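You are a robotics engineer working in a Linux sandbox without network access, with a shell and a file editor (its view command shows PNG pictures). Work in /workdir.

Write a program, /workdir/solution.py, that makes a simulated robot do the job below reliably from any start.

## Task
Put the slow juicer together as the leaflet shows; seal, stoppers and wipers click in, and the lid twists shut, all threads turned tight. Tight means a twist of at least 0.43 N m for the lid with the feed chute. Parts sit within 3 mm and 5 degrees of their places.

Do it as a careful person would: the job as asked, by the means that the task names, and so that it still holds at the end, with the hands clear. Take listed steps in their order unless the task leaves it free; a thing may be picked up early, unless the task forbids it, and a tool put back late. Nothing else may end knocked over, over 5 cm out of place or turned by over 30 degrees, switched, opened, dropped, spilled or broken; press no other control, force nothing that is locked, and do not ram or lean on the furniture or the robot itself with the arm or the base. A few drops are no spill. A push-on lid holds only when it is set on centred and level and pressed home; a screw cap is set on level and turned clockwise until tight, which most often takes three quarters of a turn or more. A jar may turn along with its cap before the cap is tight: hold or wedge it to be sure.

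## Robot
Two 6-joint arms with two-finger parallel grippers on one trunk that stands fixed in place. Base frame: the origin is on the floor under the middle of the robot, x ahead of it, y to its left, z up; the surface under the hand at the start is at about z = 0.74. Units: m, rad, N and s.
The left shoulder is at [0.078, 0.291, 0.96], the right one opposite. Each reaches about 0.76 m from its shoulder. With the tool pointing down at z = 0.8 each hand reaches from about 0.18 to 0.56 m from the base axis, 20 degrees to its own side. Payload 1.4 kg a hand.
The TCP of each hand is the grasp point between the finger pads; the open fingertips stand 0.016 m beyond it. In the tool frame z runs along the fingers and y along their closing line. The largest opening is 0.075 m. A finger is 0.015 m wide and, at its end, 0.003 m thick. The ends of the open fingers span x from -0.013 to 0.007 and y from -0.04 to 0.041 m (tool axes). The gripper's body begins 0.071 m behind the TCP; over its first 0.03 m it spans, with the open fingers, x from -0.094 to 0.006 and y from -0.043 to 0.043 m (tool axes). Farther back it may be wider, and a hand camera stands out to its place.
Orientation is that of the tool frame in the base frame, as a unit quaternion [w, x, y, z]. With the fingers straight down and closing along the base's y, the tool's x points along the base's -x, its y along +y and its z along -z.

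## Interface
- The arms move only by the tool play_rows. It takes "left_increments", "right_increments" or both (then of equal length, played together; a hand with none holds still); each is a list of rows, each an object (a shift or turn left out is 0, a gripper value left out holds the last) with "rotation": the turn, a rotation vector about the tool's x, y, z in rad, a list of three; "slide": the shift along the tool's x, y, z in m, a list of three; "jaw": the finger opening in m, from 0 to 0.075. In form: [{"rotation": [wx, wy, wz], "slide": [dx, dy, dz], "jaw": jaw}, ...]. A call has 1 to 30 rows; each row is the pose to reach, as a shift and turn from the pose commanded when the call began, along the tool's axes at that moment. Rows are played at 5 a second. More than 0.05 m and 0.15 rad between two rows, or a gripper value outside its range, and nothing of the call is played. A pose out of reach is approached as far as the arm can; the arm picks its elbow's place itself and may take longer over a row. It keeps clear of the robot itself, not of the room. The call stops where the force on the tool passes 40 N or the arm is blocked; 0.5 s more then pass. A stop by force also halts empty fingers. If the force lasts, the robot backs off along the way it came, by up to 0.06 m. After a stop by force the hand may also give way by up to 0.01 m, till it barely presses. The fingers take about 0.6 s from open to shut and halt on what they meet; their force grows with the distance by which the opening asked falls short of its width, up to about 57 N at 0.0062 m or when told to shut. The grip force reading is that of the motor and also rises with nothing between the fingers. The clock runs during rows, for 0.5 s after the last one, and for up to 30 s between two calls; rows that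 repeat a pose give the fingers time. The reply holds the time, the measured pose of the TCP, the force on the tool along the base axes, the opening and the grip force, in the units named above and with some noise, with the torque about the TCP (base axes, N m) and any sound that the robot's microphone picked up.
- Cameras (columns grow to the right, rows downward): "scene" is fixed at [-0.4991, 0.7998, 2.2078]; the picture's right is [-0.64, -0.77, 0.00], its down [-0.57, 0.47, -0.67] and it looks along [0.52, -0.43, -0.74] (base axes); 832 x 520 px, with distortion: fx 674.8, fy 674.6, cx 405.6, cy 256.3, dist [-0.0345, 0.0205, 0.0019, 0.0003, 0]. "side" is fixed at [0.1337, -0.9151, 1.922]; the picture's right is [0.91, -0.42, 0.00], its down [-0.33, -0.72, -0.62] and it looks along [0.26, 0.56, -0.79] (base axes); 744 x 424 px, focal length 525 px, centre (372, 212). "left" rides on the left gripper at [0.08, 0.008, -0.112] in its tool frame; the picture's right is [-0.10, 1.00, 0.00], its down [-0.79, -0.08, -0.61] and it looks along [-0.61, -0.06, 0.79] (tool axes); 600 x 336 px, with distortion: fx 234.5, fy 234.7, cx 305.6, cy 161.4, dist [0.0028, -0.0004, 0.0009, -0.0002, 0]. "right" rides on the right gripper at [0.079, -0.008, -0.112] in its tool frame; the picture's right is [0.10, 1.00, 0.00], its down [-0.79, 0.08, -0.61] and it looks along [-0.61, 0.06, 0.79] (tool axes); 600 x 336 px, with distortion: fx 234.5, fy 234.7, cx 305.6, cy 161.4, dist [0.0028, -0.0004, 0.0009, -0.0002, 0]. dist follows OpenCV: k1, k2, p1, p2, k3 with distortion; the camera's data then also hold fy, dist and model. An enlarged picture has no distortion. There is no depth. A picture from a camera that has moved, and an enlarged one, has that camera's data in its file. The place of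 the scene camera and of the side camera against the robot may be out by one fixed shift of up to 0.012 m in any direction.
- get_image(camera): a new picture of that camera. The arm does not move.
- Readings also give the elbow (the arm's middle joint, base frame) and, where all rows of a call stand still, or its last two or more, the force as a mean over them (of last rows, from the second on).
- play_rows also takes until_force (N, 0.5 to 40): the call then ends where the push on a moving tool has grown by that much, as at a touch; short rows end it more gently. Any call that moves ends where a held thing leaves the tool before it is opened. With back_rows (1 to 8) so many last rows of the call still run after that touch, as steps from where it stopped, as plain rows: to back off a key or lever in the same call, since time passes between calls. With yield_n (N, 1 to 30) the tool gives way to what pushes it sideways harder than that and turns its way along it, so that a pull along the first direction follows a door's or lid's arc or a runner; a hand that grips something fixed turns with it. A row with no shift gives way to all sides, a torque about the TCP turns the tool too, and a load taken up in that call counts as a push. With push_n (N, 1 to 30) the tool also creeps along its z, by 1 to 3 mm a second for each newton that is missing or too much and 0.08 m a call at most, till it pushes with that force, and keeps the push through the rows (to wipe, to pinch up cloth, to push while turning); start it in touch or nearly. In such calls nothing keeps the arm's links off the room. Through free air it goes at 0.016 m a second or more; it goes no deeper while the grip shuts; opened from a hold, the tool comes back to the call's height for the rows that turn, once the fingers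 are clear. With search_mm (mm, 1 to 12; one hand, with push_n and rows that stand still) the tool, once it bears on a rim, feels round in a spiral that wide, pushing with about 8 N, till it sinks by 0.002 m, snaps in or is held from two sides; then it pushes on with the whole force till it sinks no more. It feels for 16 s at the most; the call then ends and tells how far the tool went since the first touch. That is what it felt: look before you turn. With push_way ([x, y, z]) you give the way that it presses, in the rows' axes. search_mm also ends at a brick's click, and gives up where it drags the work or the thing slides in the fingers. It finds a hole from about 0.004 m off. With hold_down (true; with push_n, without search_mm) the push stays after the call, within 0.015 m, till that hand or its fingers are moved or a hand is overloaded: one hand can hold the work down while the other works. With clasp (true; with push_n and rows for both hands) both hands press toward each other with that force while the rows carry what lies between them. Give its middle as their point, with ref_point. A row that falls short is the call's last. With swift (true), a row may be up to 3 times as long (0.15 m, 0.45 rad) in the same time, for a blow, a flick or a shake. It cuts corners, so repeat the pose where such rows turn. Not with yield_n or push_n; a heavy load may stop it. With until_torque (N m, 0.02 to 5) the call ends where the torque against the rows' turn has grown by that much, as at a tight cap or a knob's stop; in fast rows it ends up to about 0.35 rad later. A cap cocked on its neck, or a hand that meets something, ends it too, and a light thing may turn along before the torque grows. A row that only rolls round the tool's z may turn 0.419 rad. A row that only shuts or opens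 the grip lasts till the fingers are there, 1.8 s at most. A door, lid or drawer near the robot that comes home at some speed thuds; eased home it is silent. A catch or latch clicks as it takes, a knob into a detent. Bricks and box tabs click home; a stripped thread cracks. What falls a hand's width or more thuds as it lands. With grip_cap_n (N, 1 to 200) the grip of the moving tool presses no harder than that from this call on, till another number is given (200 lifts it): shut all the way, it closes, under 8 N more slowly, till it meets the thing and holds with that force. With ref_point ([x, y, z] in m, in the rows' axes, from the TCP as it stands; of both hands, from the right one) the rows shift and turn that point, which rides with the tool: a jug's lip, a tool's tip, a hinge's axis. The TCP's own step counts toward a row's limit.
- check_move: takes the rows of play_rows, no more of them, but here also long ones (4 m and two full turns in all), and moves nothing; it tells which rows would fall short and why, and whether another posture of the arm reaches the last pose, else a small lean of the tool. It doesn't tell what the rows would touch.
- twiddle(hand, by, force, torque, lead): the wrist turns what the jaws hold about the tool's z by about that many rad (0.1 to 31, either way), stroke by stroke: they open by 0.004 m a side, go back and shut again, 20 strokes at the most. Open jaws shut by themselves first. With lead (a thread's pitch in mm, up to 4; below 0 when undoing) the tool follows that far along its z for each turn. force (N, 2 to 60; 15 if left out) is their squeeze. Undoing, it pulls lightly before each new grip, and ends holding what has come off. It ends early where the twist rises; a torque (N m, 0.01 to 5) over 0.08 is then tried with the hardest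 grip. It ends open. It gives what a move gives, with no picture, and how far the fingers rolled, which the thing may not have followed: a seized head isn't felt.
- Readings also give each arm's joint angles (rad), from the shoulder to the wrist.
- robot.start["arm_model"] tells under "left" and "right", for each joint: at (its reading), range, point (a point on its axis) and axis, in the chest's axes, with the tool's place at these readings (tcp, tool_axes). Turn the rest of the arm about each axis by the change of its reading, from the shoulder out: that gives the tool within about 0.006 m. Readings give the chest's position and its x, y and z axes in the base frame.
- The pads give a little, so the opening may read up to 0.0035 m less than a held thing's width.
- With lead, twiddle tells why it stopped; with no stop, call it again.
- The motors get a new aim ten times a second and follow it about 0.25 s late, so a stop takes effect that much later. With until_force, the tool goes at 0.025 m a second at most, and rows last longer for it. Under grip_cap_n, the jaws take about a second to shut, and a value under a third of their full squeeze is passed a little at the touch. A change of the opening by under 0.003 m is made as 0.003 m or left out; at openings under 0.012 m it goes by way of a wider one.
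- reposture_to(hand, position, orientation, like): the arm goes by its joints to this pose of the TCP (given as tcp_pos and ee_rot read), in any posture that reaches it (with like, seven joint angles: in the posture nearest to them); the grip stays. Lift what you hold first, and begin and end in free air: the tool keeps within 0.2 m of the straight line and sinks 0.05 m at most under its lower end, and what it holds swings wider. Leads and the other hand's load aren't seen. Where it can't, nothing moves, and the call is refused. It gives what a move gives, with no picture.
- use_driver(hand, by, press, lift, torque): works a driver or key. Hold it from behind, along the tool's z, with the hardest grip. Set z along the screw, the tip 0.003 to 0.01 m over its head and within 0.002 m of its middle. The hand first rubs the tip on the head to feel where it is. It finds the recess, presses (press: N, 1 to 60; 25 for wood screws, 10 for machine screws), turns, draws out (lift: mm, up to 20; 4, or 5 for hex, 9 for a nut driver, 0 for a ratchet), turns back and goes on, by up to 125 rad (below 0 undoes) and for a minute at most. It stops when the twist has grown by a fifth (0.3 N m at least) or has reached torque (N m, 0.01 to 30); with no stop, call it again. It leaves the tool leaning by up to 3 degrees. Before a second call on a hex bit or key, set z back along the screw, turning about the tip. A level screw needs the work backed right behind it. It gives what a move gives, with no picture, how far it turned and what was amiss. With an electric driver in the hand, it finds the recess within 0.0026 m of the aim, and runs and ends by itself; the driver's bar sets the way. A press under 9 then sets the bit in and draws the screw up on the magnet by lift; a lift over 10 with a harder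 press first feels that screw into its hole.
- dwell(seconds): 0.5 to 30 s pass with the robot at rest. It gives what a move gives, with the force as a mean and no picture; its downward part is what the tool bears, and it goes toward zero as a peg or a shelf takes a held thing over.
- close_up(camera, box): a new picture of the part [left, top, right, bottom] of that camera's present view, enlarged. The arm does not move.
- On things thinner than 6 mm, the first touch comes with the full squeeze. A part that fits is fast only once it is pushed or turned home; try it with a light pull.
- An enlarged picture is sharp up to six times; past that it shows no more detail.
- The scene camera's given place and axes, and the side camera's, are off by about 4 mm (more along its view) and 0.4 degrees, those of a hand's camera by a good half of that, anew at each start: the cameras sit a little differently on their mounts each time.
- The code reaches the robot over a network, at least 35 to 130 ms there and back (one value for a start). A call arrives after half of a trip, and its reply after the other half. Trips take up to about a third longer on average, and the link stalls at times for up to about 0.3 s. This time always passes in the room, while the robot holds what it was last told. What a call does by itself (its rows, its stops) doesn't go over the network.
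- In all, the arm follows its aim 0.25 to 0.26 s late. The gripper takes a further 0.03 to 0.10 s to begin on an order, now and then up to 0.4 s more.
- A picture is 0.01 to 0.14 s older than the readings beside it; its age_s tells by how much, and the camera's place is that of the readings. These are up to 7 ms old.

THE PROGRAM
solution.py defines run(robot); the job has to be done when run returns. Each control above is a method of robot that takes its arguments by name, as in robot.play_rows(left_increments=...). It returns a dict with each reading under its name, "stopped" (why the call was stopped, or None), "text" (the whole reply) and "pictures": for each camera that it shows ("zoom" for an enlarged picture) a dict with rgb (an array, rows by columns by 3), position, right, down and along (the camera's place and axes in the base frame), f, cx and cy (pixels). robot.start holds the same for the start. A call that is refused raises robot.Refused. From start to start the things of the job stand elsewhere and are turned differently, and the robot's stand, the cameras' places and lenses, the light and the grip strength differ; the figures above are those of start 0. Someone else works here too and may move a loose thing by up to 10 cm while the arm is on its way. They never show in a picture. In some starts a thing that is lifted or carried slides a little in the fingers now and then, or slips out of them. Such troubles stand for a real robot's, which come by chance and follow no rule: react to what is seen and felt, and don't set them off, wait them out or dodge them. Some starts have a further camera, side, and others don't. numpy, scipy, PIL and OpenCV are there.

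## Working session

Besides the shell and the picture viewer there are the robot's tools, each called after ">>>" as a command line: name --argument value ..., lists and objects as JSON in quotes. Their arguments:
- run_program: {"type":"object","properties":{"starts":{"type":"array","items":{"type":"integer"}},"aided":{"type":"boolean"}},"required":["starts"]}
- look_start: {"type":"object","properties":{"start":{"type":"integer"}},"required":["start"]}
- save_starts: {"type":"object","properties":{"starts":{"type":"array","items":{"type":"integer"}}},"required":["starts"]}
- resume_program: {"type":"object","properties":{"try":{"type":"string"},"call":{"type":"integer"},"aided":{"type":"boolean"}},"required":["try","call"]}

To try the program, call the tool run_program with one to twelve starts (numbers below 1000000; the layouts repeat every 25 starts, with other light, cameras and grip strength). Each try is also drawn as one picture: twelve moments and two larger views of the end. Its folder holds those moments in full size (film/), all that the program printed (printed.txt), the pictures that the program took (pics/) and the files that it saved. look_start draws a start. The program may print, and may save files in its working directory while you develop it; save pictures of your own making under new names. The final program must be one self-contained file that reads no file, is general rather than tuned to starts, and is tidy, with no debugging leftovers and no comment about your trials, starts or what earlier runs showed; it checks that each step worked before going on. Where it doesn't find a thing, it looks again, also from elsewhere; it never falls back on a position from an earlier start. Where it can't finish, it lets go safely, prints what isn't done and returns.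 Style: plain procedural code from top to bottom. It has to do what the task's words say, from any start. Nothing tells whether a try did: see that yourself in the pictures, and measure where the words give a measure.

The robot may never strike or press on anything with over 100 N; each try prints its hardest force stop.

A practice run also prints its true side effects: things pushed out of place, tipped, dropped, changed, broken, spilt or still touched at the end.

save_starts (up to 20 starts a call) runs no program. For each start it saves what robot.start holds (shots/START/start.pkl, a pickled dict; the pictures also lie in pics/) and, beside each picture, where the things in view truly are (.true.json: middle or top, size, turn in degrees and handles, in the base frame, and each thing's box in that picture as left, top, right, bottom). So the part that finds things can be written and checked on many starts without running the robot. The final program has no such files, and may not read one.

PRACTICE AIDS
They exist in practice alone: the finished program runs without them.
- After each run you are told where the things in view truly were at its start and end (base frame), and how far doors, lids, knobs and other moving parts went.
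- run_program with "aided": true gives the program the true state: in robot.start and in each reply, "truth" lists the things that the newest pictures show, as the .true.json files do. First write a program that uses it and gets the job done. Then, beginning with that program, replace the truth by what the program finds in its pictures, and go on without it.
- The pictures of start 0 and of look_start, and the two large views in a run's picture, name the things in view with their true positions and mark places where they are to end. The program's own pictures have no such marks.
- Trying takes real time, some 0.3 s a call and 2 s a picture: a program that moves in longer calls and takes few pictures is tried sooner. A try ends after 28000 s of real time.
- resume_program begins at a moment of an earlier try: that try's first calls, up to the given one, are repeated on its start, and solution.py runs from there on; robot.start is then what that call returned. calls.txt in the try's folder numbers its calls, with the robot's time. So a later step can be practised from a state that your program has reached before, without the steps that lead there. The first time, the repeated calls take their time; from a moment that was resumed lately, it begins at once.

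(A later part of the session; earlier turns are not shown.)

```bash
cd /workdir && cat src/00_head* src/10_solids* src/20_parts*
```

```text
"""Put the slow juicer together as its leaflet shows.

Every part has a small solid model. Its pose is found by fitting the model's edges to enlarged
pictures, and is measured again before each grip, in the grip, and after each step.
"""
import itertools
from operator import itemgetter

import cv2
import numpy as np
from scipy.spatial import ConvexHull
from scipy.spatial.transform import Rotation

MM = 1e-3
DEG = np.pi / 180
X, Y, Z = np.eye(3)
TABLE = 0.74
MAT = 0.7477
first = itemgetter(0)


# ---------------------------------------------------------------- poses

def turn(vector):
    return cv2.Rodrigues(np.asarray(vector, float))[0]


def turn_of(matrix):
    return Rotation.from_matrix(matrix[:3, :3]).as_rotvec()


def pose(rotation=None, position=None):
    m = np.eye(4)
    if rotation is not None:
        m[:3, :3] = rotation
    if position is not None:
        m[:3, 3] = position
    return m


def inverse(m):
    return pose(m[:3, :3].T, -m[:3, :3].T @ m[:3, 3])


def apply(m, points):
    return np.asarray(points) @ m[:3, :3].T + m[:3, 3]


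def carried(poses, points):
    """Where each of a stack of poses takes the points."""
    return np.asarray(points) @ poses[..., :3, :3].swapaxes(-1, -2) + poses[..., None, :3, 3]


def shifted(m, shift):
    return pose(m[:3, :3], m[:3, 3] + shift)


def turned(m, vector, pivot):
    r = turn(vector)
    return pose(r @ m[:3, :3], pivot + r @ (m[:3, 3] - pivot))


def norm(v):
    return np.linalg.norm(v, axis=-1)


def unit(v):
    return v / (norm(v)[..., None] + 1e-12)


def wrap(angle, period=2 * np.pi):
    return (angle + period / 2) % period - period / 2


def heading(v):
    return np.arctan2(v[1], v[0])


def flat(angle):
    return np.array([np.cos(angle), np.sin(angle), 0.0])


def angle_between(a, b):
    return np.arctan2(norm(np.cross(a, b)), a @ b)


def swing(a, b):
    """The shortest turn, as a vector, that brings direction a to direction b."""
    return unit(np.cross(a, b)) * angle_between(a, b)


def between(a, b, share):
    return pose(turn(share * turn_of(b[:3, :3] @ a[:3, :3].T)) @ a[:3, :3],
                a[:3, 3] + share * (b[:3, 3] - a[:3, 3]))


def standing(position, yaw=0.0):
    return pose(turn(yaw * Z), position)


# ---------------------------------------------------------------- solid models (sizes in mm)

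def lathe(*corners, at=(0, 0)):
    """A solid of revolution. Corners are (radius, height, mark), up the outside and down the inside.

    Mark 1: the corner shows as a line; 0: only where it is the outline; -1: never.
    """
    c = np.array(corners, float)
    return {'rz': c[:, :2] * MM, 'mark': c[:, 2], 'at': np.array([*at, 0.0]) * MM}


def convex(corners, mark=0):
    """The convex solid round some corners, with its faces' planes and its edges."""
    corners = np.array(list(corners), float) * MM
    hull = ConvexHull(corners)
    planes = hull.equations
    edges = [(*corners[np.delete(hull.simplices[i], k)], planes[i, :3], planes[j, :3])
             for (i, k), j in np.ndenumerate(hull.neighbors) if i < j and planes[i, :3] @ planes[j, :3] < 0.97]
    edges = [edge for edge in edges if norm(edge[0] - edge[1]) > 2.9 * MM]
    return {'planes': np.unique(planes.round(7), axis=0), 'edges': edges, 'faces': corners[hull.simplices],
            'mark': mark}


def block(x, y, z, mark=0):
    return convex(itertools.product(x, y, z), mark)


def ring_points(solid, radius, height, angles):
    radial = np.stack([np.cos(angles), np.sin(angles), 0 * angles], 1)
    return solid['at'] + radial * np.reshape(radius, (-1, 1)) + np.reshape(height, (-1, 1)) * Z, radial


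def face_normals(solid):
    step = np.roll(solid['rz'], -1, 0) - solid['rz']
    return unit(np.stack([step[:, 1], -step[:, 0]], 1))


def creases(solid, spacing):
    """Points on a solid's corners: place, direction, the two faces' normals and the mark."""
    out = []
    if 'rz' in solid:
        normals = face_normals(solid)
        for k, (radius, height) in enumerate(solid['rz']):
            if radius > 0 and solid['mark'][k] >= 0:
                count = max(20, int(2 * np.pi * radius / spacing))
                points, radial = ring_points(solid, radius, np.full(count, height),
                                             np.arange(count) * 2 * np.pi / count)
                faces = [radial * n[0] + Z * n[1] for n in (normals[k - 1], normals[k])]
                out.append(np.c_[points, np.cross(Z, radial), faces[0], faces[1], np.full(count, solid['mark'][k])])
    elif solid['mark'] >= 0:
        for a, b, one, other in solid['edges']:
            count = max(2, int(norm(b - a) / spacing))
            points = a + (np.arange(count)[:, None] + 0.7) / (count + 0.4) * (b - a)
            out.append(np.c_[points, np.tile([*unit(b - a), *one, *other, solid['mark']], (count, 1))])
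    return out


def model(solids, spacing, clear=0):
    """A part made of solids. Clear is 1 if other things show through it, and 2 if its own far edges do, too."""
    part = dict(solids=solids, spacing=spacing * MM, clear=clear)
    part['creases'] = np.vstack([c for s in solids for c in creases(s, part['spacing'])])
    part['skin'] = np.vstack([skin(s, max(part['spacing'] * 2, 4 * MM)) for s in solids])
    low, high = part['skin'].min(0), part['skin'].max(0)
    part['middle'] = np.array([0, 0, (low[2] + high[2]) / 2])
    part['radius'] = norm(part['skin'] - part['middle']).max()
    part['box'] = (high + low) / 2, (high - low) / 2
    return part


def skin(solid, spacing):
    """Points spread over a solid's surface."""
    out = []
    if 'rz' not in solid:
        for face in solid['faces']:
            count = int(norm(face - np.roll(face, 1, 0)).max() / spacing * 1.5) + 1
            out += [np.array([i, j, count - i - j]) @ face / count
                    for i in range(count + 1) for j in range(count + 1 - i)]
        points = np.vstack([solid['faces'].reshape(-1, 3), out])
        return points[np.unique((points / spacing).round(), axis=0, return_index=True)[1]]
    for a, b in zip(solid['rz'], np.roll(solid['rz'], -1, 0)):
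        for radius, height in np.linspace(a, b, int(norm(b - a) / spacing) + 1, endpoint=False):
            count = int(2 * np.pi * radius / spacing) + 1
            out.append(ring_points(solid, radius, np.full(count, height), np.arange(count) * 2 * np.pi / count)[0])
    return np.vstack(out)


def outline(part, eye):
    """The edges that a camera at eye could see: points, their directions and the ways out of the solid."""
    c = part['creases']
    view = eye - c[:, :3]
    front = [(c[:, k:k + 3] * view).sum(1) > 0 for k in (6, 9)]
    marked = (c[:, 12] > 0) & (front[0] | front[1] | (part['clear'] > 1))
    c = c[(front[0] != front[1]) | marked]
    out = [np.c_[c[:, :6], unit(c[:, 6:9] + c[:, 9:12])]]
    for solid in part['solids']:
        if 'rz' not in solid:
            continue
        e = eye - solid['at']
        for a, b, n in zip(solid['rz'], np.roll(solid['rz'], -1, 0), face_normals(solid)):
            if n[0] < 0.2 or norm(b - a) < 2.5 * MM:
                continue
            cosine = (a[0] + (b[0] - a[0]) * (e[2] - a[1]) / (b[1] - a[1])) / (np.hypot(e[0], e[1]) + 1e-9)
            if abs(cosine) < 0.95:
                count = max(2, int(norm(b - a) / part['spacing']))
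                rz = np.tile(a + (np.arange(count)[:, None] + 0.5) / count * (b - a), (2, 1))
                angles = heading(e) + np.repeat([-1, 1], count) * np.arccos(cosine)
                points, radial = ring_points(solid, rz[:, 0], rz[:, 1], angles)
                out.append(np.c_[points, Z * n[0] - radial * n[1], radial * n[0] + Z * n[1]])
    out = np.vstack(out)
    return out[:, :3], out[:, 3:6], out[:, 6:]


def hides(part, points, eye, margin=0.0):
    """Which of the points the part hides from the eye; flat faces count as standing out by margin."""
    hidden = np.zeros(len(points), bool)
    ray = eye - points
    share = np.clip(((part['middle'] - points) * ray).sum(1) / (ray * ray).sum(1), 0, 1)
    near = np.flatnonzero(norm(points + share[:, None] * ray - part['middle']) < part['radius'] + margin)
    if not len(near):
        return hidden
    d = ray[near] + 1e-12
    for solid in part['solids']:
        if 'rz' not in solid:
            rate = d @ solid['planes'][:, :3].T
            t = (margin - points[near] @ solid['planes'][:, :3].T - solid['planes'][:, 3]) / rate
            hidden[near] |= np.where(rate < 0, t, 0).max(1).clip(0) < np.where(rate > 0, t, 1).min(1).clip(max=1)
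            continue
        p = points[near] - solid['at']
        a = solid['rz']
        dr, dz = (np.roll(a, -1, 0) - a).T
        dz = np.where(np.abs(dz) < 1e-6, 1e-6, dz)
        t0, t1 = (a[:, 1] - p[:, 2:]) / d[:, 2:], dz / d[:, 2:]
        dd, pd = (d[:, :2] ** 2).sum(1)[:, None], (p[:, :2] * d[:, :2]).sum(1)[:, None]
        qa = dd * t1 ** 2 - dr ** 2 + 1e-20
        qb = (dd * t0 + pd) * t1 - a[:, 0] * dr
        qc = (p[:, :2] ** 2).sum(1)[:, None] + (2 * pd + dd * t0) * t0 - a[:, 0] ** 2
        square = qb * qb - qa * qc
        for sign in (-1, 1):
            along = (sign * np.sqrt(np.maximum(square, 0)) - qb) / qa
            t = t0 + along * t1
            hidden[near] |= ((square > 0) & (along >= 0) & (along <= 1) & (t > 0) & (t < 1)).any(1)
    return hidden


def distance(part, points):
    """How far the points lie outside the part (below 0: inside)."""
    best = np.full(len(points), np.inf)
    for solid in part['solids']:
        if 'rz' in solid:
            p = points - solid['at']
            a = solid['rz']
            dr, dz = (np.roll(a, -1, 0) - a).T
            r, z = np.hypot(p[:, 0], p[:, 1])[:, None] - a[:, 0], p[:, 2:] - a[:, 1]
            share = np.clip((r * dr + z * dz) / (dr * dr + dz * dz), 0, 1)
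            gap = np.sqrt(((r - share * dr) ** 2 + (z - share * dz) ** 2).min(1))
            crossings = ((z < 0) != (z < dz)) & (r < dr * z / (dz + 1e-12))
            gap[crossings.sum(1) % 2 == 1] *= -1
        else:
            gap = (points @ solid['planes'][:, :3].T + solid['planes'][:, 3]).max(1)
        best = np.minimum(best, gap)
    return best

# ---------------------------------------------------------------- the juicer's parts

def tube(outer, inner, low, high, marks=(1, 1, 1, 1), at=(0, 0)):
    return lathe(*zip((outer, outer, inner, inner), (low, high, high, low), marks), at=at)


def plug(stem, head, step, height, bore=0):
    return lathe((bore, 0, 0), (stem - 1, 0, 0), (stem, 1, 0), (stem, step, -1), (head, step, 0),
                 (head, height - 1.3, 0), (head - 1.3, height, 0), (bore, height, 1))


def can(height, mark):
    return lathe((0, 0, 0), (37.9, 0, mark), (37.9, height, 1), (35.4, height, 1), (35.4, 3, -1), (0, 3, 0))


def coil(start, end, degrees, wire):
    """A wire wound from one radius and height to another."""
    count = round(degrees / 20) + 1
    rings = [[flat(angle) * (radius + wire * np.cos(a)) + Z * (height + wire * np.sin(a)) for a in np.arange(6) * np.pi / 3]
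             for angle, (radius, height) in zip(np.linspace(0, degrees * DEG, count), np.linspace(start, end, count))]
    return [convex(a + b) for a, b in zip(rings, rings[1:])]


def mat(stands):
    """A mat with low stands on it; only these count as hiding other things."""
    board = convex((sx * x, sy * y, z) for x, y in ((200, 146), (191, 155)) for sx in (-1, 1) for sy in (-1, 1)
                   for z in (0, 7.7))
    blocks = [block((x - 11, x + 11), (y - 7, y + 7), (7, 20), -1) for x, y in stands]
    part = model([board] + blocks, 8)
    return dict(part, stands=dict(part, solids=blocks))


MATS = ('left mat', 'right mat')
STANDS = {'left mat': [(-167, -116), (-167, -61)], 'right mat': [(-171, 118), (-171, 56)]}
RIM = (-1, 1, 1, -1)
WIPER = [block((-2.2, 2.2), (-5.8, 5.8), (0, 54))]
PARTS = {name: mat(STANDS[name]) for name in MATS} | {
    'base': model([
        block((-174.6, 174.6), (-69.7, 69.7), (-0.8, 9)),
        lathe((0, 8, 0), (66.4, 8, -1), (66.4, 10, 1), (62, 139.9, -1), (62, 140, 1), (62, 150, 1),
              (57.6, 150, 1), (57.6, 140, -1), (5.6, 140, -1), (5.6, 172, 0), (4.5, 174, 0), (0, 174, 0)),
        tube(44, 40.6, 8, 12.5, RIM, (128, 0)), tube(44, 40.6, 8, 12.5, RIM, (-128, 0)),
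        tube(10.3, 7, 8, 39.7, RIM, (76, -52)),
        block((6.8, 12.7), (66.3, 75.7), (140, 166)), block((-6.8, -12.7), (66.3, 75.7), (140, 166)),
        block((-12.7, 12.7), (66.3, 75.7), (101, 140)),
        convex((12 * np.cos(a), y, 65.3 + 12 * np.sin(a)) for a in np.arange(12) * np.pi / 6 for y in (-67.2, -64)),
    ], 4),
    'brush': model([lathe((0, 0, 0), (4.9, 0, 0), (5.9, 1, 0), (5.9, 88, -1), (0, 88, 0)),
                    block((-4, 3), (-5.6, 5.6), (88, 124.5)), block((3, 14), (-5, 5), (92, 123), -1)], 2.5),
    'cup': model([can(105, 0)], 3),
    'beaker': model([can(95, 1)], 3, clear=2),
    'sieve': model([lathe((0, 0, 0), (26.5, 0, 0), (33, 19.9, -1), (41, 19.9, 1), (41, 28.8, 1), (30.9, 28.8, 1),
                          (30.9, 19.9, 1), (24.8, 2.8, 1), (0, 2.8, 0))], 3),
    'drum': model([
        lathe((16.9, 0, 1), (57, 0, -1), (57, 10.3, -1), (64, 10.3, 0), (64, 76, 1), (60, 76, 1), (60, 15, 1),
              (16.9, 15, 1)),
        block((-6, 6), (64, 76), (12.3, 49.7)),
        block((64, 119.6), (-12.8, 12.8), (15, 31)), block((-64, -119.6), (-10.4, 10.4), (15, 31)),
        tube(13.2, 10.3, 31, 45.8, RIM, (96, 0)), tube(11, 8, 31, 45.8, RIM, (-96, 0)),
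    ], 3.5, clear=1),
    'seal': model([plug(16.4, 21, 14.8, 25, 7)], 2),
    'juice stopper': model([plug(7.5, 12.45, 12, 25.7)], 1.5),
    'pulp stopper': model([plug(9.7, 14.8, 12, 25.7)], 1.5),
    'frame': model([tube(59, 38.9, 0, 5), tube(50.4, 48.3, 40, 45, (0, 0, 0, 0))] + [
        solid for s in (-1, 1) for solid in (
            block((48.6 * s, 58 * s), (-9.5, 9.5), (5, 42.3), 1),
            block((50.6 * s, 55.9 * s), (-6.3, 6.3), (42.3, 42.4)),
            block((-4.9, 4.9), (48.6 * s, 51.9 * s), (5, 40)))], 3),
    'wiper 1': model(WIPER, 1.5),
    'wiper 2': model(WIPER, 1.5),
    'strainer': model([lathe((37, 0, 0), (47, 50, -1), (47.4, 50, 1), (47.4, 58, 1), (43.4, 58, 1), (43.4, 50, 1),
                             (35.1, 5, 1), (22.1, 5, 0), (22.1, 0, 0))], 3),
    'auger': model([lathe((0, 0, 0), (29.6, 0, 0), (28.8, 26.3, 1), (22.1, 31.9, -1), (7.8, 34.2, 1), (7.8, 47.8, 0),
                          (6, 50, 1), (0, 50, 0)), *coil((28.2, 4.5), (33.5, 30), 670, 2.85)], 2),
    'lid': model([lathe((68, 0, 0), (68, 15.5, 1), (22.4, 15.5, -1), (22.4, 75, 1), (19.3, 75, 1), (19.3, 12, -1),
                        (64.5, 12, -1), (64.5, 0, -1))], 3.5, clear=1),
    'funnel': model([lathe((27.1, 0, 0), (27.1, 14, -1), (46.5, 36, 1), (42.9, 36, 1), (24.5, 15, 1), (18.9, 15, 1),
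                           (18.9, 12, 0), (23.3, 12, -1), (23.3, 0, 0))], 3),
    'pusher': model([lathe((0, 0, 0), (16.5, 0, 0), (18, 1.5, 0), (18, 61.8, -1), (23.5, 61.8, 0), (23.5, 65.7, 1),
                           (9, 65.7, -1), (9, 82.3, -1), (10.9, 82.3, 0), (13.9, 85.3, 0), (13.9, 95, 0),
                           (10.9, 98, 0), (0, 98, 0))], 2.5),
}
```

```bash
cd /workdir && cat src/25_robot* src/30_state* src/35_fit*
```

```text
# ---------------------------------------------------------------- the robot's arms and hands

HANDS = ('left', 'right')
SIDE = {'left': 1, 'right': -1}
UPPER_ARM = np.array([0, 0, 0.264])
FOREARM = np.array([-0.06, 0, 0.245])
WRIST = np.array([0, 0, 0.0739])
GRIPPER = np.array([0.044, 0, 0.1664])
LOWEST = np.array([-2.5, -1.536, 0.55, -1.536, -1.536, -2.06])
HIGHEST = np.array([2.5, 2.06, 3.054, 1.536, 1.536, 2.06])
AXES = (Z, Y, Y, Y, X, Z)
STRIDES = [pose(None, offset) for offset in (0 * X, 0.02 * X, UPPER_ARM, FOREARM, WRIST, 0 * X)]
SPINS = [np.pad(np.cross(np.eye(3), axis), (0, 1)) for axis in AXES]
WIDEST = 0.075


def finger(side):
    cuts = [(13.8, -5.8, -0.3, 2.7), (-12.9, -30.6, 0.8, 7.3), (-34, -46.4, 1.7, 15.9),
            (-53, -92, 2.5, 23.6), (-68, -92, 2.5, 23.6)]
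    part = model([convex((x, side * y, z) for z, back, *faces in pair for x in (back, 6.3) for y in faces)
                  for pair in zip(cuts, cuts[1:])], 2)
    c = part['creases']
    part['creases'] = c[((abs(c[:, 5]) > 0.5) | (c[:, 2] > 0.005)) & (c[:, 2] > -0.052) & (c[:, 0] > -0.04)]
    return part


FINGERS = {1: finger(1), -1: finger(-1)}
PALM = model([block((-94, 6), (-43, 43), (-90, -66)), block((-92, -14), (-30, 30), (-200, -90))], 4)
LENS = model([convex([(x, y, z) for y in (-22, 22) for x, z in ((70, -119), (89, -104), (104, -124), (85, -139))]),
              block((-14, 85), (-12, 12), (-138, -124))], 4)
LINK = model([block((-40, 40), (-42, 42), (-35, 290))], 15)
KNUCKLE = model([block((-40, 40), (-42, 42), (-15, 87)), block((-95, -40), (-30, 30), (45, 105))], 15)
TRUNK = model([block((-80, 155), (-425, 425), (700, 865))]
              + [lathe((0, 860, 0), (radius, 860, 0), (radius, top, 0), (0, top, 0), at=at)
                 for radius, top, at in ((45, 2200, (-40, 0)), (52, 1000, (60, 300)), (52, 1000, (60, -300)))], 50)


def shoulder(hand):
    return np.array([0.06, 0.3 * SIDE[hand], 0.96])


def links(hand, q):
    """The frames of the arm's six joints, each after its own turn, and of the tool; q may be a stack."""
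    frames = [pose(None, shoulder(hand))]
    for stride, spin, angle in zip(STRIDES, SPINS, np.moveaxis(q, -1, 0)[..., None, None]):
        frames.append(frames[-1] @ (stride + np.sin(angle) * spin + (1 - np.cos(angle)) * (spin @ spin)))
    return frames[1:] + [frames[-1] @ pose(None, GRIPPER)]


def jacobian(hand, q):
    *frames, tool = links(hand, q)
    axes = np.stack([frame[..., :3, :3] @ axis for frame, axis in zip(frames, AXES)], -2)
    levers = np.stack([(tool - frame)[..., :3, 3] for frame in frames], -2)
    return np.concatenate([np.cross(axes, levers), axes], -1).swapaxes(-1, -2)


def joints(hand, tools):
    """The joint angles for a tool pose, or for a stack of them."""
    r = tools[..., :3, :3]
    centre = tools[..., :3, 3] - r @ GRIPPER - shoulder(hand)
    q1 = np.arctan2(centre[..., 1], centre[..., 0])
    c, s = np.cos(q1)[..., None], np.sin(q1)[..., None]
    out, across = c * r[..., 0, :] + s * r[..., 1, :], c * r[..., 1, :] - s * r[..., 0, :]
    pitch = np.arctan2(out[..., 2], r[..., 2, 2]) % (2 * np.pi)
    u = norm(centre[..., :2]) - 0.02 - WRIST[2] * np.sin(pitch)
    v = centre[..., 2] - WRIST[2] * np.cos(pitch)
    a, b = norm(UPPER_ARM), norm(FOREARM)
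    cosine = (u * u + v * v - a * a - b * b) / (2 * a * b)
    bend = np.arccos(np.clip(cosine, -1, 1))
    q2 = np.arctan2(u, v) - np.arctan2(b * np.sin(bend), a + b * np.cos(bend))
    q3 = bend + np.arctan2(-FOREARM[0], FOREARM[2])
    return np.stack([q1, q2, q3, pitch - q2 - q3, -np.arcsin(np.clip(across[..., 2], -1, 1)),
                     np.arctan2(across[..., 0], across[..., 1])], -1)


def slack(q):
    """How far joint angles stay within their limits, and the wrist in front of the shoulder."""
    pitches = np.cumsum(q[..., 1:4], -1)
    ahead = np.sin(pitches) @ [UPPER_ARM[2], FOREARM[2], WRIST[2]] + np.cos(pitches[..., 1]) * FOREARM[0]
    return np.minimum(np.minimum((q - LOWEST) * [1, 1, 0.5, 1, 1, 1], HIGHEST - q).min(-1), 3 * (ahead - 0.03))


def read_pose(reply, hand):
    w, *xyz = reply[hand + '_ee_rot']
    return pose(Rotation.from_quat([*xyz, w]).as_matrix(), reply[hand + '_tcp_pos'])


def camera_pose(picture):
    axes = np.array([picture['right'], picture['down'], picture['along']]).T
    return pose(Rotation.from_matrix(axes).as_matrix(), picture['position'])


def hand_solids(tool, opening):
    return [(PALM, tool)] + [(FINGERS[side], tool @ pose(None, side * opening / 2 * Y)) for side in (1, -1)]


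def arm_solids(hand, q):
    frames = links(hand, q)
    return [(LINK, frames[1]), (LINK, frames[2] @ pose(turn(-0.08 * Y), -0.035 * X)), (KNUCKLE, frames[3])]

# ---------------------------------------------------------------- where things are, and how sure that is

PLACE = {}    # name -> pose, in the frame of its parent
PARENT = {}   # name -> what it rides on; absent for what stands in the room
ARMS = {hand + ' arm': hand for hand in HANDS}
VIEWS = {hand: [f'{hand} view {k}' for k in range(8)] for hand in HANDS}   # where a hand's camera has been
SIZES = dict.fromkeys([*PARTS, 'scene', 'side', *HANDS, 'left camera', 'right camera', *VIEWS['left'], *VIEWS['right']], 6)
SIZES |= dict.fromkeys(ARMS, 11)
SLOT = {name: np.arange(end - size, end) for (name, size), end in zip(SIZES.items(), np.cumsum(list(SIZES.values())))}
DOUBT = np.zeros((sum(SIZES.values()),) * 2)   # the joint covariance of all poses, each along its own axes
OFFSETS = {hand: np.zeros(11) for hand in HANDS}   # errors of the six joints, and of the arm's place and lean
ANGLES = {}


def chain(name):
    return [name] + (chain(PARENT[name]) if name in PARENT else [])


def where(name):
    return where(PARENT[name]) @ PLACE[name] if name in PARENT else PLACE[name]


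def put(name, m):
    PLACE[name] = inverse(where(PARENT[name])) @ m if name in PARENT else m


def pivot(name):
    return PARTS[name]['middle'] if name in PARTS else np.zeros(3)


def middle(name):
    return apply(where(name), pivot(name))


def sag(q):
    """How far the arm's weight bends each joint beyond its reading."""
    pitch, none = q[..., 1:4].sum(-1), 0 * q[..., 0]
    return DEG * np.stack([none, 0.2 * np.sin(q[..., 1]), none, 0.55 * np.sin(pitch),
                           0.47 * np.cos(pitch) * np.sin(q[..., 4]), none], -1)


def footing(hand, offsets):
    return shifted(turned(np.eye(4), [*offsets[9:], 0], shoulder(hand)), offsets[6:9])


def arm_pose(hand, q, error=0.0):
    offsets = OFFSETS[hand] + error
    return footing(hand, offsets) @ links(hand, q + offsets[:6] + sag(q))[-1]


def tool_at(hand, q):
    """Where the hand truly is at these readings."""
    return arm_pose(hand, q) @ PLACE[hand]


def angles_for(hand, tools):
    """The readings at which the hand truly has a pose, or each of a stack of them."""
    q = joints(hand, inverse(footing(hand, OFFSETS[hand])) @ tools @ inverse(PLACE[hand])) - OFFSETS[hand][:6]
    return q - sag(q)


def freedoms(name):
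    """How a thing's errors shift and turn it along its own axes."""
    if name not in ARMS:
        return np.eye(6)
    hand = ARMS[name]
    both = np.kron(np.eye(2), PLACE[name][:3, :3].T)
    leans = np.c_[np.cross([X, Y], PLACE[name][:3, 3] - shoulder(hand)), [X, Y]].T
    return both @ np.c_[jacobian(hand, ANGLES[hand] + OFFSETS[hand][:6]), np.eye(6, 3), leans]


def nudged(name, m, error):
    if name in ARMS:
        return arm_pose(ARMS[name], ANGLES[ARMS[name]], error)
    r = turn(error[3:])
    return m @ pose(r, error[:3] + pivot(name) - r @ pivot(name))


def spread(shift, angle, axes=np.eye(3)):
    """A covariance from a shift in mm and an angle in degrees (one or three each, along the given axes)."""
    both = np.kron(np.eye(2), axes)
    return both @ np.diag(np.r_[np.ones(3) * shift * MM, np.ones(3) * angle * DEG] ** 2) @ both.T


def loosen(name, shift, angle, frame=None):
    """Grow a thing's uncertainty, along the axes of the room or of a frame."""
    axes = where(name)[:3, :3].T @ (np.eye(3) if frame is None else frame[:3, :3])
    DOUBT[np.ix_(SLOT[name], SLOT[name])] += spread(shift, angle, axes)


def forget(name, keep=0.0):
    DOUBT[SLOT[name]] *= keep
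    DOUBT[:, SLOT[name]] *= keep


def assume(name, m, shift, angle, frame=None):
    """Take a thing to be at pose m, whatever was known of it."""
    put(name, m)
    forget(name)
    loosen(name, shift, angle, frame)


def lose(name):
    """Give up what is known of a part's place."""
    PARENT.pop(name, None)
    PLACE.pop(name, None)


def slopes_of(nodes, name, base, points, pulls):
    """How far the errors of the nodes move points of one thing along pulls, as seen from another."""
    columns = []
    for node in nodes:
        axes = where(node)[:3, :3]
        sign = (node in chain(name)) - (base is not None and node in chain(base))
        columns.append(sign * np.c_[pulls @ axes, np.cross(points - middle(node), pulls) @ axes] @ freedoms(node))
    return np.hstack(columns)


def slots(nodes):
    return np.concatenate([SLOT[node] for node in nodes])


def nodes_of(*names):
    return list(dict.fromkeys(node for name in names if name for node in chain(name)))


def attach(name, parent):
    """Let a thing ride on another, or on none, from where it is now."""
    nodes = nodes_of(name, parent)
    m, centre = where(name), middle(name)
    axes = m[:3, :3].T
    moves = slopes_of(nodes, name, parent, np.tile(centre, (3, 1)), axes)
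    turns = slopes_of(nodes, name, parent, centre + axes[[1, 2, 0]], axes[[2, 0, 1]]) - moves[[2, 0, 1]]
    change = np.eye(len(DOUBT))
    change[np.ix_(SLOT[name], slots(nodes))] = np.vstack([moves, turns])
    DOUBT[:] = change @ DOUBT @ change.T
    PARENT.pop(name, None)
    if parent:
        PARENT[name] = parent
    put(name, m)


def doubt_of(name, base, directions, point=None):
    """The covariance of a thing's place along some directions, as seen from another thing."""
    nodes = nodes_of(name, base)
    at = middle(name) if point is None else point
    slopes = slopes_of(nodes, name, base, np.tile(at, (len(directions), 1)), np.array(directions))
    return slopes @ DOUBT[np.ix_(slots(nodes), slots(nodes))] @ slopes.T


def track(hand, q):
    """Follow an arm's reading. What its model leaves unexplained fades as it moves."""
    arm = hand + ' arm'
    old, new = PLACE.get(arm, np.eye(4)), arm_pose(hand, q)
    way = norm(new[:3, 3] - old[:3, 3]) + 0.15 * norm(turn_of(new @ inverse(old)))
    ANGLES[hand], PLACE[arm] = q, new
    keep = np.exp(-way / 0.25)
    PLACE[hand] = between(np.eye(4), PLACE[hand], keep)
    forget(hand, keep)
    fresh = np.sqrt(1 - keep ** 2)
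    loosen(hand, 1.0 * fresh, 0.35 * fresh)


def accept(nodes, normal, right):
    """Take over a measurement, given as normal equations: it also corrects all that is tied to the nodes."""
    chosen = slots(nodes)
    gain = DOUBT[:, chosen] @ np.linalg.inv(np.eye(len(chosen)) + normal @ DOUBT[np.ix_(chosen, chosen)])
    errors = gain @ right
    DOUBT[:] -= gain @ normal @ DOUBT[chosen]
    DOUBT[:] = (DOUBT + DOUBT.T) / 2
    for name in PLACE:
        PLACE[name] = nudged(name, PLACE[name], errors[SLOT[name]])
    for arm, hand in ARMS.items():
        OFFSETS[hand] += errors[SLOT[arm]]

# ---------------------------------------------------------------- fitting models to pictures

OPEN_HAND = dict(FINGERS[1], solids=[], middle=np.zeros(3), creases=np.vstack(
    [FINGERS[side]['creases'] + np.eye(13)[1] * side * WIDEST / 2 for side in (1, -1)]))
MODELS = PARTS | dict.fromkeys(HANDS, OPEN_HAND)
OPENING = dict.fromkeys(HANDS, WIDEST)
DICE = np.random.default_rng(0)


def robot_in_view(camera):
    """The robot's solids that may hide things from a camera: each with the camera's pose in it, and a margin."""
    solids = [(TRUNK, np.eye(4), 0.0)] if camera not in PARENT else []
    for hand in HANDS:
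        own = PARENT.get(camera) == hand
        solids += [(part, m, (1 if own else 2.5) * MM) for part, m in hand_solids(where(hand), OPENING[hand])]
        if not own:
            solids += [(part, m, 5 * MM) for part, m in [(LENS, where(hand))] + arm_solids(hand, ANGLES[hand])]
    return [(part, inverse(m) @ where(camera), margin) for part, m, margin in solids]


def blank_shot(picture, camera):
    return {'camera': camera, 'f': picture['f'], 'centre': np.array([picture['cx'], picture['cy']]),
            'size': np.array(picture['rgb'].shape[1::-1]), 'robot': robot_in_view(camera)}


def make_shot(picture, camera):
    """An undistorted picture in brightness and two colour channels, with its level of grain."""
    mix = np.array([[0.45, 0.65, 0.35], [0.8, -0.8, 0.0], [0.35, 0.35, -0.7]], np.float32)
    image = cv2.GaussianBlur(cv2.transform(picture['rgb'].astype(np.float32), mix), (0, 0), 0.9)
    grain = np.percentile(norm(image[2::3, ::3] - image[:-2:3, ::3]), 35) / 2
    return dict(blank_shot(picture, camera), rgb=picture['rgb'], image=image, grain=grain, fields={})


def project(shot, points):
    p = apply(inverse(where(shot['camera'])), points)
    return shot['centre'] + shot['f'] * p[..., :2] / np.maximum(p[..., 2:], 1e-3), p[..., 2]


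def scale_at(shot, name):
    return shot['f'] / max(project(shot, middle(name))[1], 0.07)


def behind_robot(shot, points):
    local = apply(inverse(where(shot['camera'])), points)
    hidden = np.zeros(len(points), bool)
    for solid, camera, margin in shot['robot']:
        hidden[~hidden] = hides(solid, apply(camera, local[~hidden]), camera[:3, 3], margin)
    return hidden


def edge_points(shot, name, rough=False):
    """The part's edge points that the picture should show: in its frame, as pixels, and the pixels' normals.

    If rough, only some of them, whatever the picture's frame and other things cut off.
    """
    part, m, eye = MODELS[name], where(name), where(shot['camera'])[:3, 3]
    local_eye = apply(inverse(m), eye)
    points, along, outward = outline(part, local_eye)
    pixels, depth = project(shot, apply(m, points))
    keep = (depth > 0.02) & (pixels > 4).all(1) & (pixels < shot['size'] - 5).all(1)
    if rough:
        keep = np.arange(len(points)) % (len(points) // 90 + 1) == 0
    if part['clear'] < 2:
        keep[keep] = ~hides(part, (points + 0.4 * MM * outward)[keep], local_eye)
    if name in PARTS and not rough:
        lifted = apply(m, points + 0.6 * MM * outward + 1.5 * MM * unit(local_eye - points))
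        for other in PLACE:
            if other != name and other in PARTS and (name == 'base' or not PARTS[other]['clear']) and keep.any():
                back = inverse(where(other))
                keep[keep] = ~hides(PARTS[other].get('stands', PARTS[other]), apply(back, lifted[keep]), apply(back, eye))
        keep[keep] = ~behind_robot(shot, apply(m, points[keep]))
    points, pixels = points[keep], pixels[keep]
    tangent = unit(project(shot, apply(m, points + 0.1 * MM * along[keep]))[0] - pixels)
    return points, pixels, tangent[:, ::-1] * [1, -1]


def edges_across(shot, pixels, normals, reach):
    """The strongest edges within reach along each normal: their offsets and strengths (0 to 1)."""
    offsets = np.arange(-reach - 2, reach + 3, dtype=np.float32)
    line = pixels[:, None] + offsets[:, None] * normals[:, None]
    colour = 0
    for aside in (-3, -1.5, 0, 1.5, 3):
        at = (line + aside * normals[:, None, ::-1] * [1, -1]).astype(np.float32)
        colour = colour + cv2.remap(shot['image'], at, None, cv2.INTER_LINEAR, borderMode=cv2.BORDER_REPLICATE)
    slope = norm(colour[:, 2:] - colour[:, :-2]).astype(np.float32) / 10
    before, here, after = slope[:, :-2], slope[:, 1:-1], slope[:, 2:]
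    floor = 1.3 * shot['grain'] + 0.25
    strength = here ** 2 / (here ** 2 + floor ** 2 * 2) * np.sqrt(here / (here + 5 * floor))
    strength *= np.minimum(1, 1.6 * here / (cv2.dilate(slope, np.ones((1, 9), np.uint8))[:, 1:-1] + 1e-6))
    strength *= (here > before) & (here >= after)
    exact = offsets[2:-2] + np.clip(0.5 * (after - before) / (2 * here - before - after + 1e-6), -0.5, 0.5)
    best = np.argsort(-strength, 1)[:, :6]
    return np.take_along_axis(exact, best, 1), np.take_along_axis(strength, best, 1)


def scan(shot, name, reach):
    """Gather the picture's edges near the model's."""
    points, pixels, normals = edge_points(shot, name)
    if len(points) < 6:
        return None
    scale = scale_at(shot, name)
    offsets, strengths = edges_across(shot, pixels, normals, int(np.clip(reach * scale, 5, 45)))
    return dict(shot=shot, name=name, points=points, pixels=pixels, normals=normals, scale=scale,
                offsets=offsets, strengths=strengths)


def match(s, width):
    """Soft choice among the edges near each model point: the miss in pixels, its weight, and the support."""
    world = apply(where(s['name']), s['points'])
    gap = s['offsets'] - ((project(s['shot'], world)[0] - s['pixels']) * s['normals']).sum(1)[:, None]
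    likely = s['strengths'] * np.exp(-0.5 * gap ** 2 / max((width * s['scale']) ** 2, 0.64 + (0.2 * MM * s['scale']) ** 2))
    total = likely.sum(1)
    return world, (likely * gap).sum(1) / (total + 1e-9), total / (total + 0.2), likely.max(1)


def pixel_slopes(nodes, shot, name, world, normals):
    """How the errors of the nodes move the pixels of a thing's points along their normals."""
    camera = where(shot['camera'])
    p = apply(inverse(camera), world)
    pulls = np.c_[normals, -(normals * p[:, :2]).sum(1) / p[:, 2]] * shot['f'] / p[:, 2:]
    return slopes_of(nodes, name, shot['camera'], world, pulls @ camera[:3, :3].T)


def edge_field(shot, shrink):
    """The picture's edges, made smaller, as cosine and sine of twice their direction."""
    if shrink not in shot['fields']:
        small = cv2.resize(shot['image'], None, fx=1 / shrink, fy=1 / shrink, interpolation=cv2.INTER_AREA)
        gx, gy = (cv2.Sobel(small, -1, *k, scale=1 / 8) for k in ((1, 0), (0, 1)))
        xx, yy, xy = (gx * gx).sum(2), (gy * gy).sum(2), (gx * gy).sum(2)
        power = xx + yy
        level = 0.7 * power + 0.3 * cv2.dilate(power, np.ones((5, 5), np.uint8)) + (1.2 + shot['grain']) ** 2
        shot['fields'][shrink] = cv2.GaussianBlur(np.dstack([xx - yy, 2 * xy]) / level[..., None], (0, 0), 0.8)
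    return shot['fields'][shrink]


def agreement(shot, columns, rows, normals, shrink):
    """How well each row of pixels lies on edges across the normals, in the picture made smaller."""
    nx, ny = normals.T.astype(np.float32)
    found = cv2.remap(edge_field(shot, shrink), (columns + 0.5) / shrink - 0.5, (rows + 0.5) / shrink - 0.5, cv2.INTER_LINEAR)
    return found.reshape(len(rows), -1) @ np.stack([nx * nx - ny * ny, 2 * nx * ny], 1).ravel() / len(nx)


def search(shot, name, nodes, doubt):
    """Sample the ways in which the doubt can move a thing's outline, coarse to fine, for the one that suits best.

    Gives how the nodes' errors move the outline's points along their normals, and how far these have to move.
    """
    points, pixels, normals = edge_points(shot, name)
    pick = np.linspace(0, len(points) - 1, min(len(points), 150)).astype(int)
    world, pixels, normals = apply(where(name), points[pick]), pixels[pick], normals[pick]
    slopes = np.stack([pixel_slopes(nodes, shot, name, world, 0 * normals + axis) for axis in np.eye(2)], 1)
    values, vectors = np.linalg.eigh(doubt)
    modes, sizes, _ = np.linalg.svd(slopes.reshape(-1, len(doubt)) @ vectors * np.sqrt(values.clip(0)), False)
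    modes, sizes = (modes * sizes).T[:6].astype(np.float32), sizes[:6] / np.sqrt(len(pick))
    scale = scale_at(shot, name)
    finest = max(1.25, 0.4 * MM * scale)
    blur = max(finest, min(sizes[0] / 3, scale * MODELS[name]['radius'] / 8))
    samples = 1.4 * DICE.standard_normal((4000 if sizes[0] > 2 * finest else 800, 6), np.float32)
    while True:
        moves = (samples @ modes).reshape(len(samples), -1, 2)
        scores = agreement(shot, *(moves[..., k] + np.float32(pixels[:, k]) for k in (0, 1)), normals, round(blur))
        scores *= 1 - 0.008 * (samples ** 2).sum(1)
        if blur < 0.7 * finest:
            break
        steps = DICE.standard_normal((30, 40, 6)) * np.minimum(0.7, 0.7 * blur / (sizes + 1e-9))
        samples = (samples[np.argsort(-scores)[:40]] + steps).reshape(-1, 6).astype(np.float32)
        blur /= 1.5
    trust = np.clip(scores.max() / 0.12 - 1, 0, 1) / np.sqrt(len(pick) / 10) / (0.8 * MM * scale)
    return trust * np.einsum('nij,ni->nj', slopes, normals), trust * (moves[np.argmax(scores)] * normals).sum(1)


def fit(views):
    """The poses that lay the models' edges on those of the pictures; views are (shot, name) pairs.

    Nothing is changed. Gives the fitted poses, and each view's normal equations and support (0 to 1).
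    """
    nodes = nodes_of(*(node for shot, name in views for node in (name, shot['camera'])))
    before = {node: PLACE[node] for node in nodes}
    prior = doubt = DOUBT[np.ix_(slots(nodes), slots(nodes))]
    errors, normal, right = np.zeros(len(prior)), np.zeros((len(views), *prior.shape)), np.zeros((len(views), len(prior)))

    def solve():
        after = prior @ np.linalg.inv(np.eye(len(prior)) + normal.sum(0) @ prior)
        found = after @ right.sum(0)
        for node, error in zip(nodes, np.split(found, np.cumsum([SIZES[node] for node in nodes]))):
            PLACE[node] = nudged(node, before[node], error)
        return found, after

    def width_of(shot, name):
        points, _, normals = edge_points(shot, name)
        if len(points) < 8:
            return 0.0
        slopes = pixel_slopes(nodes, shot, name, apply(where(name), points), normals)
        return np.sqrt((slopes @ doubt * slopes).sum(1).mean()) / scale_at(shot, name)

    for k, (shot, name) in enumerate(views):
        if width_of(shot, name) > 0.5 * MM:
            slopes, moves = search(shot, name, nodes, doubt)
            normal[k], right[k] = slopes.T @ slopes, slopes.T @ (moves + slopes @ errors)
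            errors, doubt = solve()
    widths = [np.clip(width_of(shot, name), 0.7 * MM, 2 * MM) for shot, name in views]
    for wide, narrow in ((1.0, 0.5), (0.35, 0.0)):
        scans = [scan(shot, name, 3 * wide * width + MM) for (shot, name), width in zip(views, widths)]
        for share in np.linspace(wide, narrow, 3):
            normal, right = 0 * normal, 0 * right
            for k, (s, width) in enumerate(zip(scans, widths)):
                if s:
                    world, miss, weight, _ = match(s, share * width)
                    noise = (0.25 + ((0.2 * MM) ** 2 + (0.3 * share * width) ** 2) * s['scale'] ** 2) * max(1, len(miss) / 40)
                    slopes = pixel_slopes(nodes, s['shot'], s['name'], world, s['normals'])
                    weighted = slopes.T * weight / noise
                    normal[k], right[k] = weighted @ slopes, weighted @ ((1.3 if share else 1) * miss + slopes @ errors)
            errors, doubt = solve()
    result = {'nodes': nodes, 'normal': normal, 'right': right, 'where': {name: where(name) for _, name in views},
              'support': np.array([match(s, 0)[3].mean() if s else 0.0 for s in scans]),
              'count': np.array([len(s['points']) if s else 0 for s in scans])}
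    PLACE.update(before)
    return result


def take_over(result, share=0.65):
    """Accept a fit, as far as its views have a share of the usual support among them."""
    good = result['support'] >= share * np.median(result['support'])
    accept(result['nodes'], result['normal'][good].sum(0), result['right'][good].sum(0))
```

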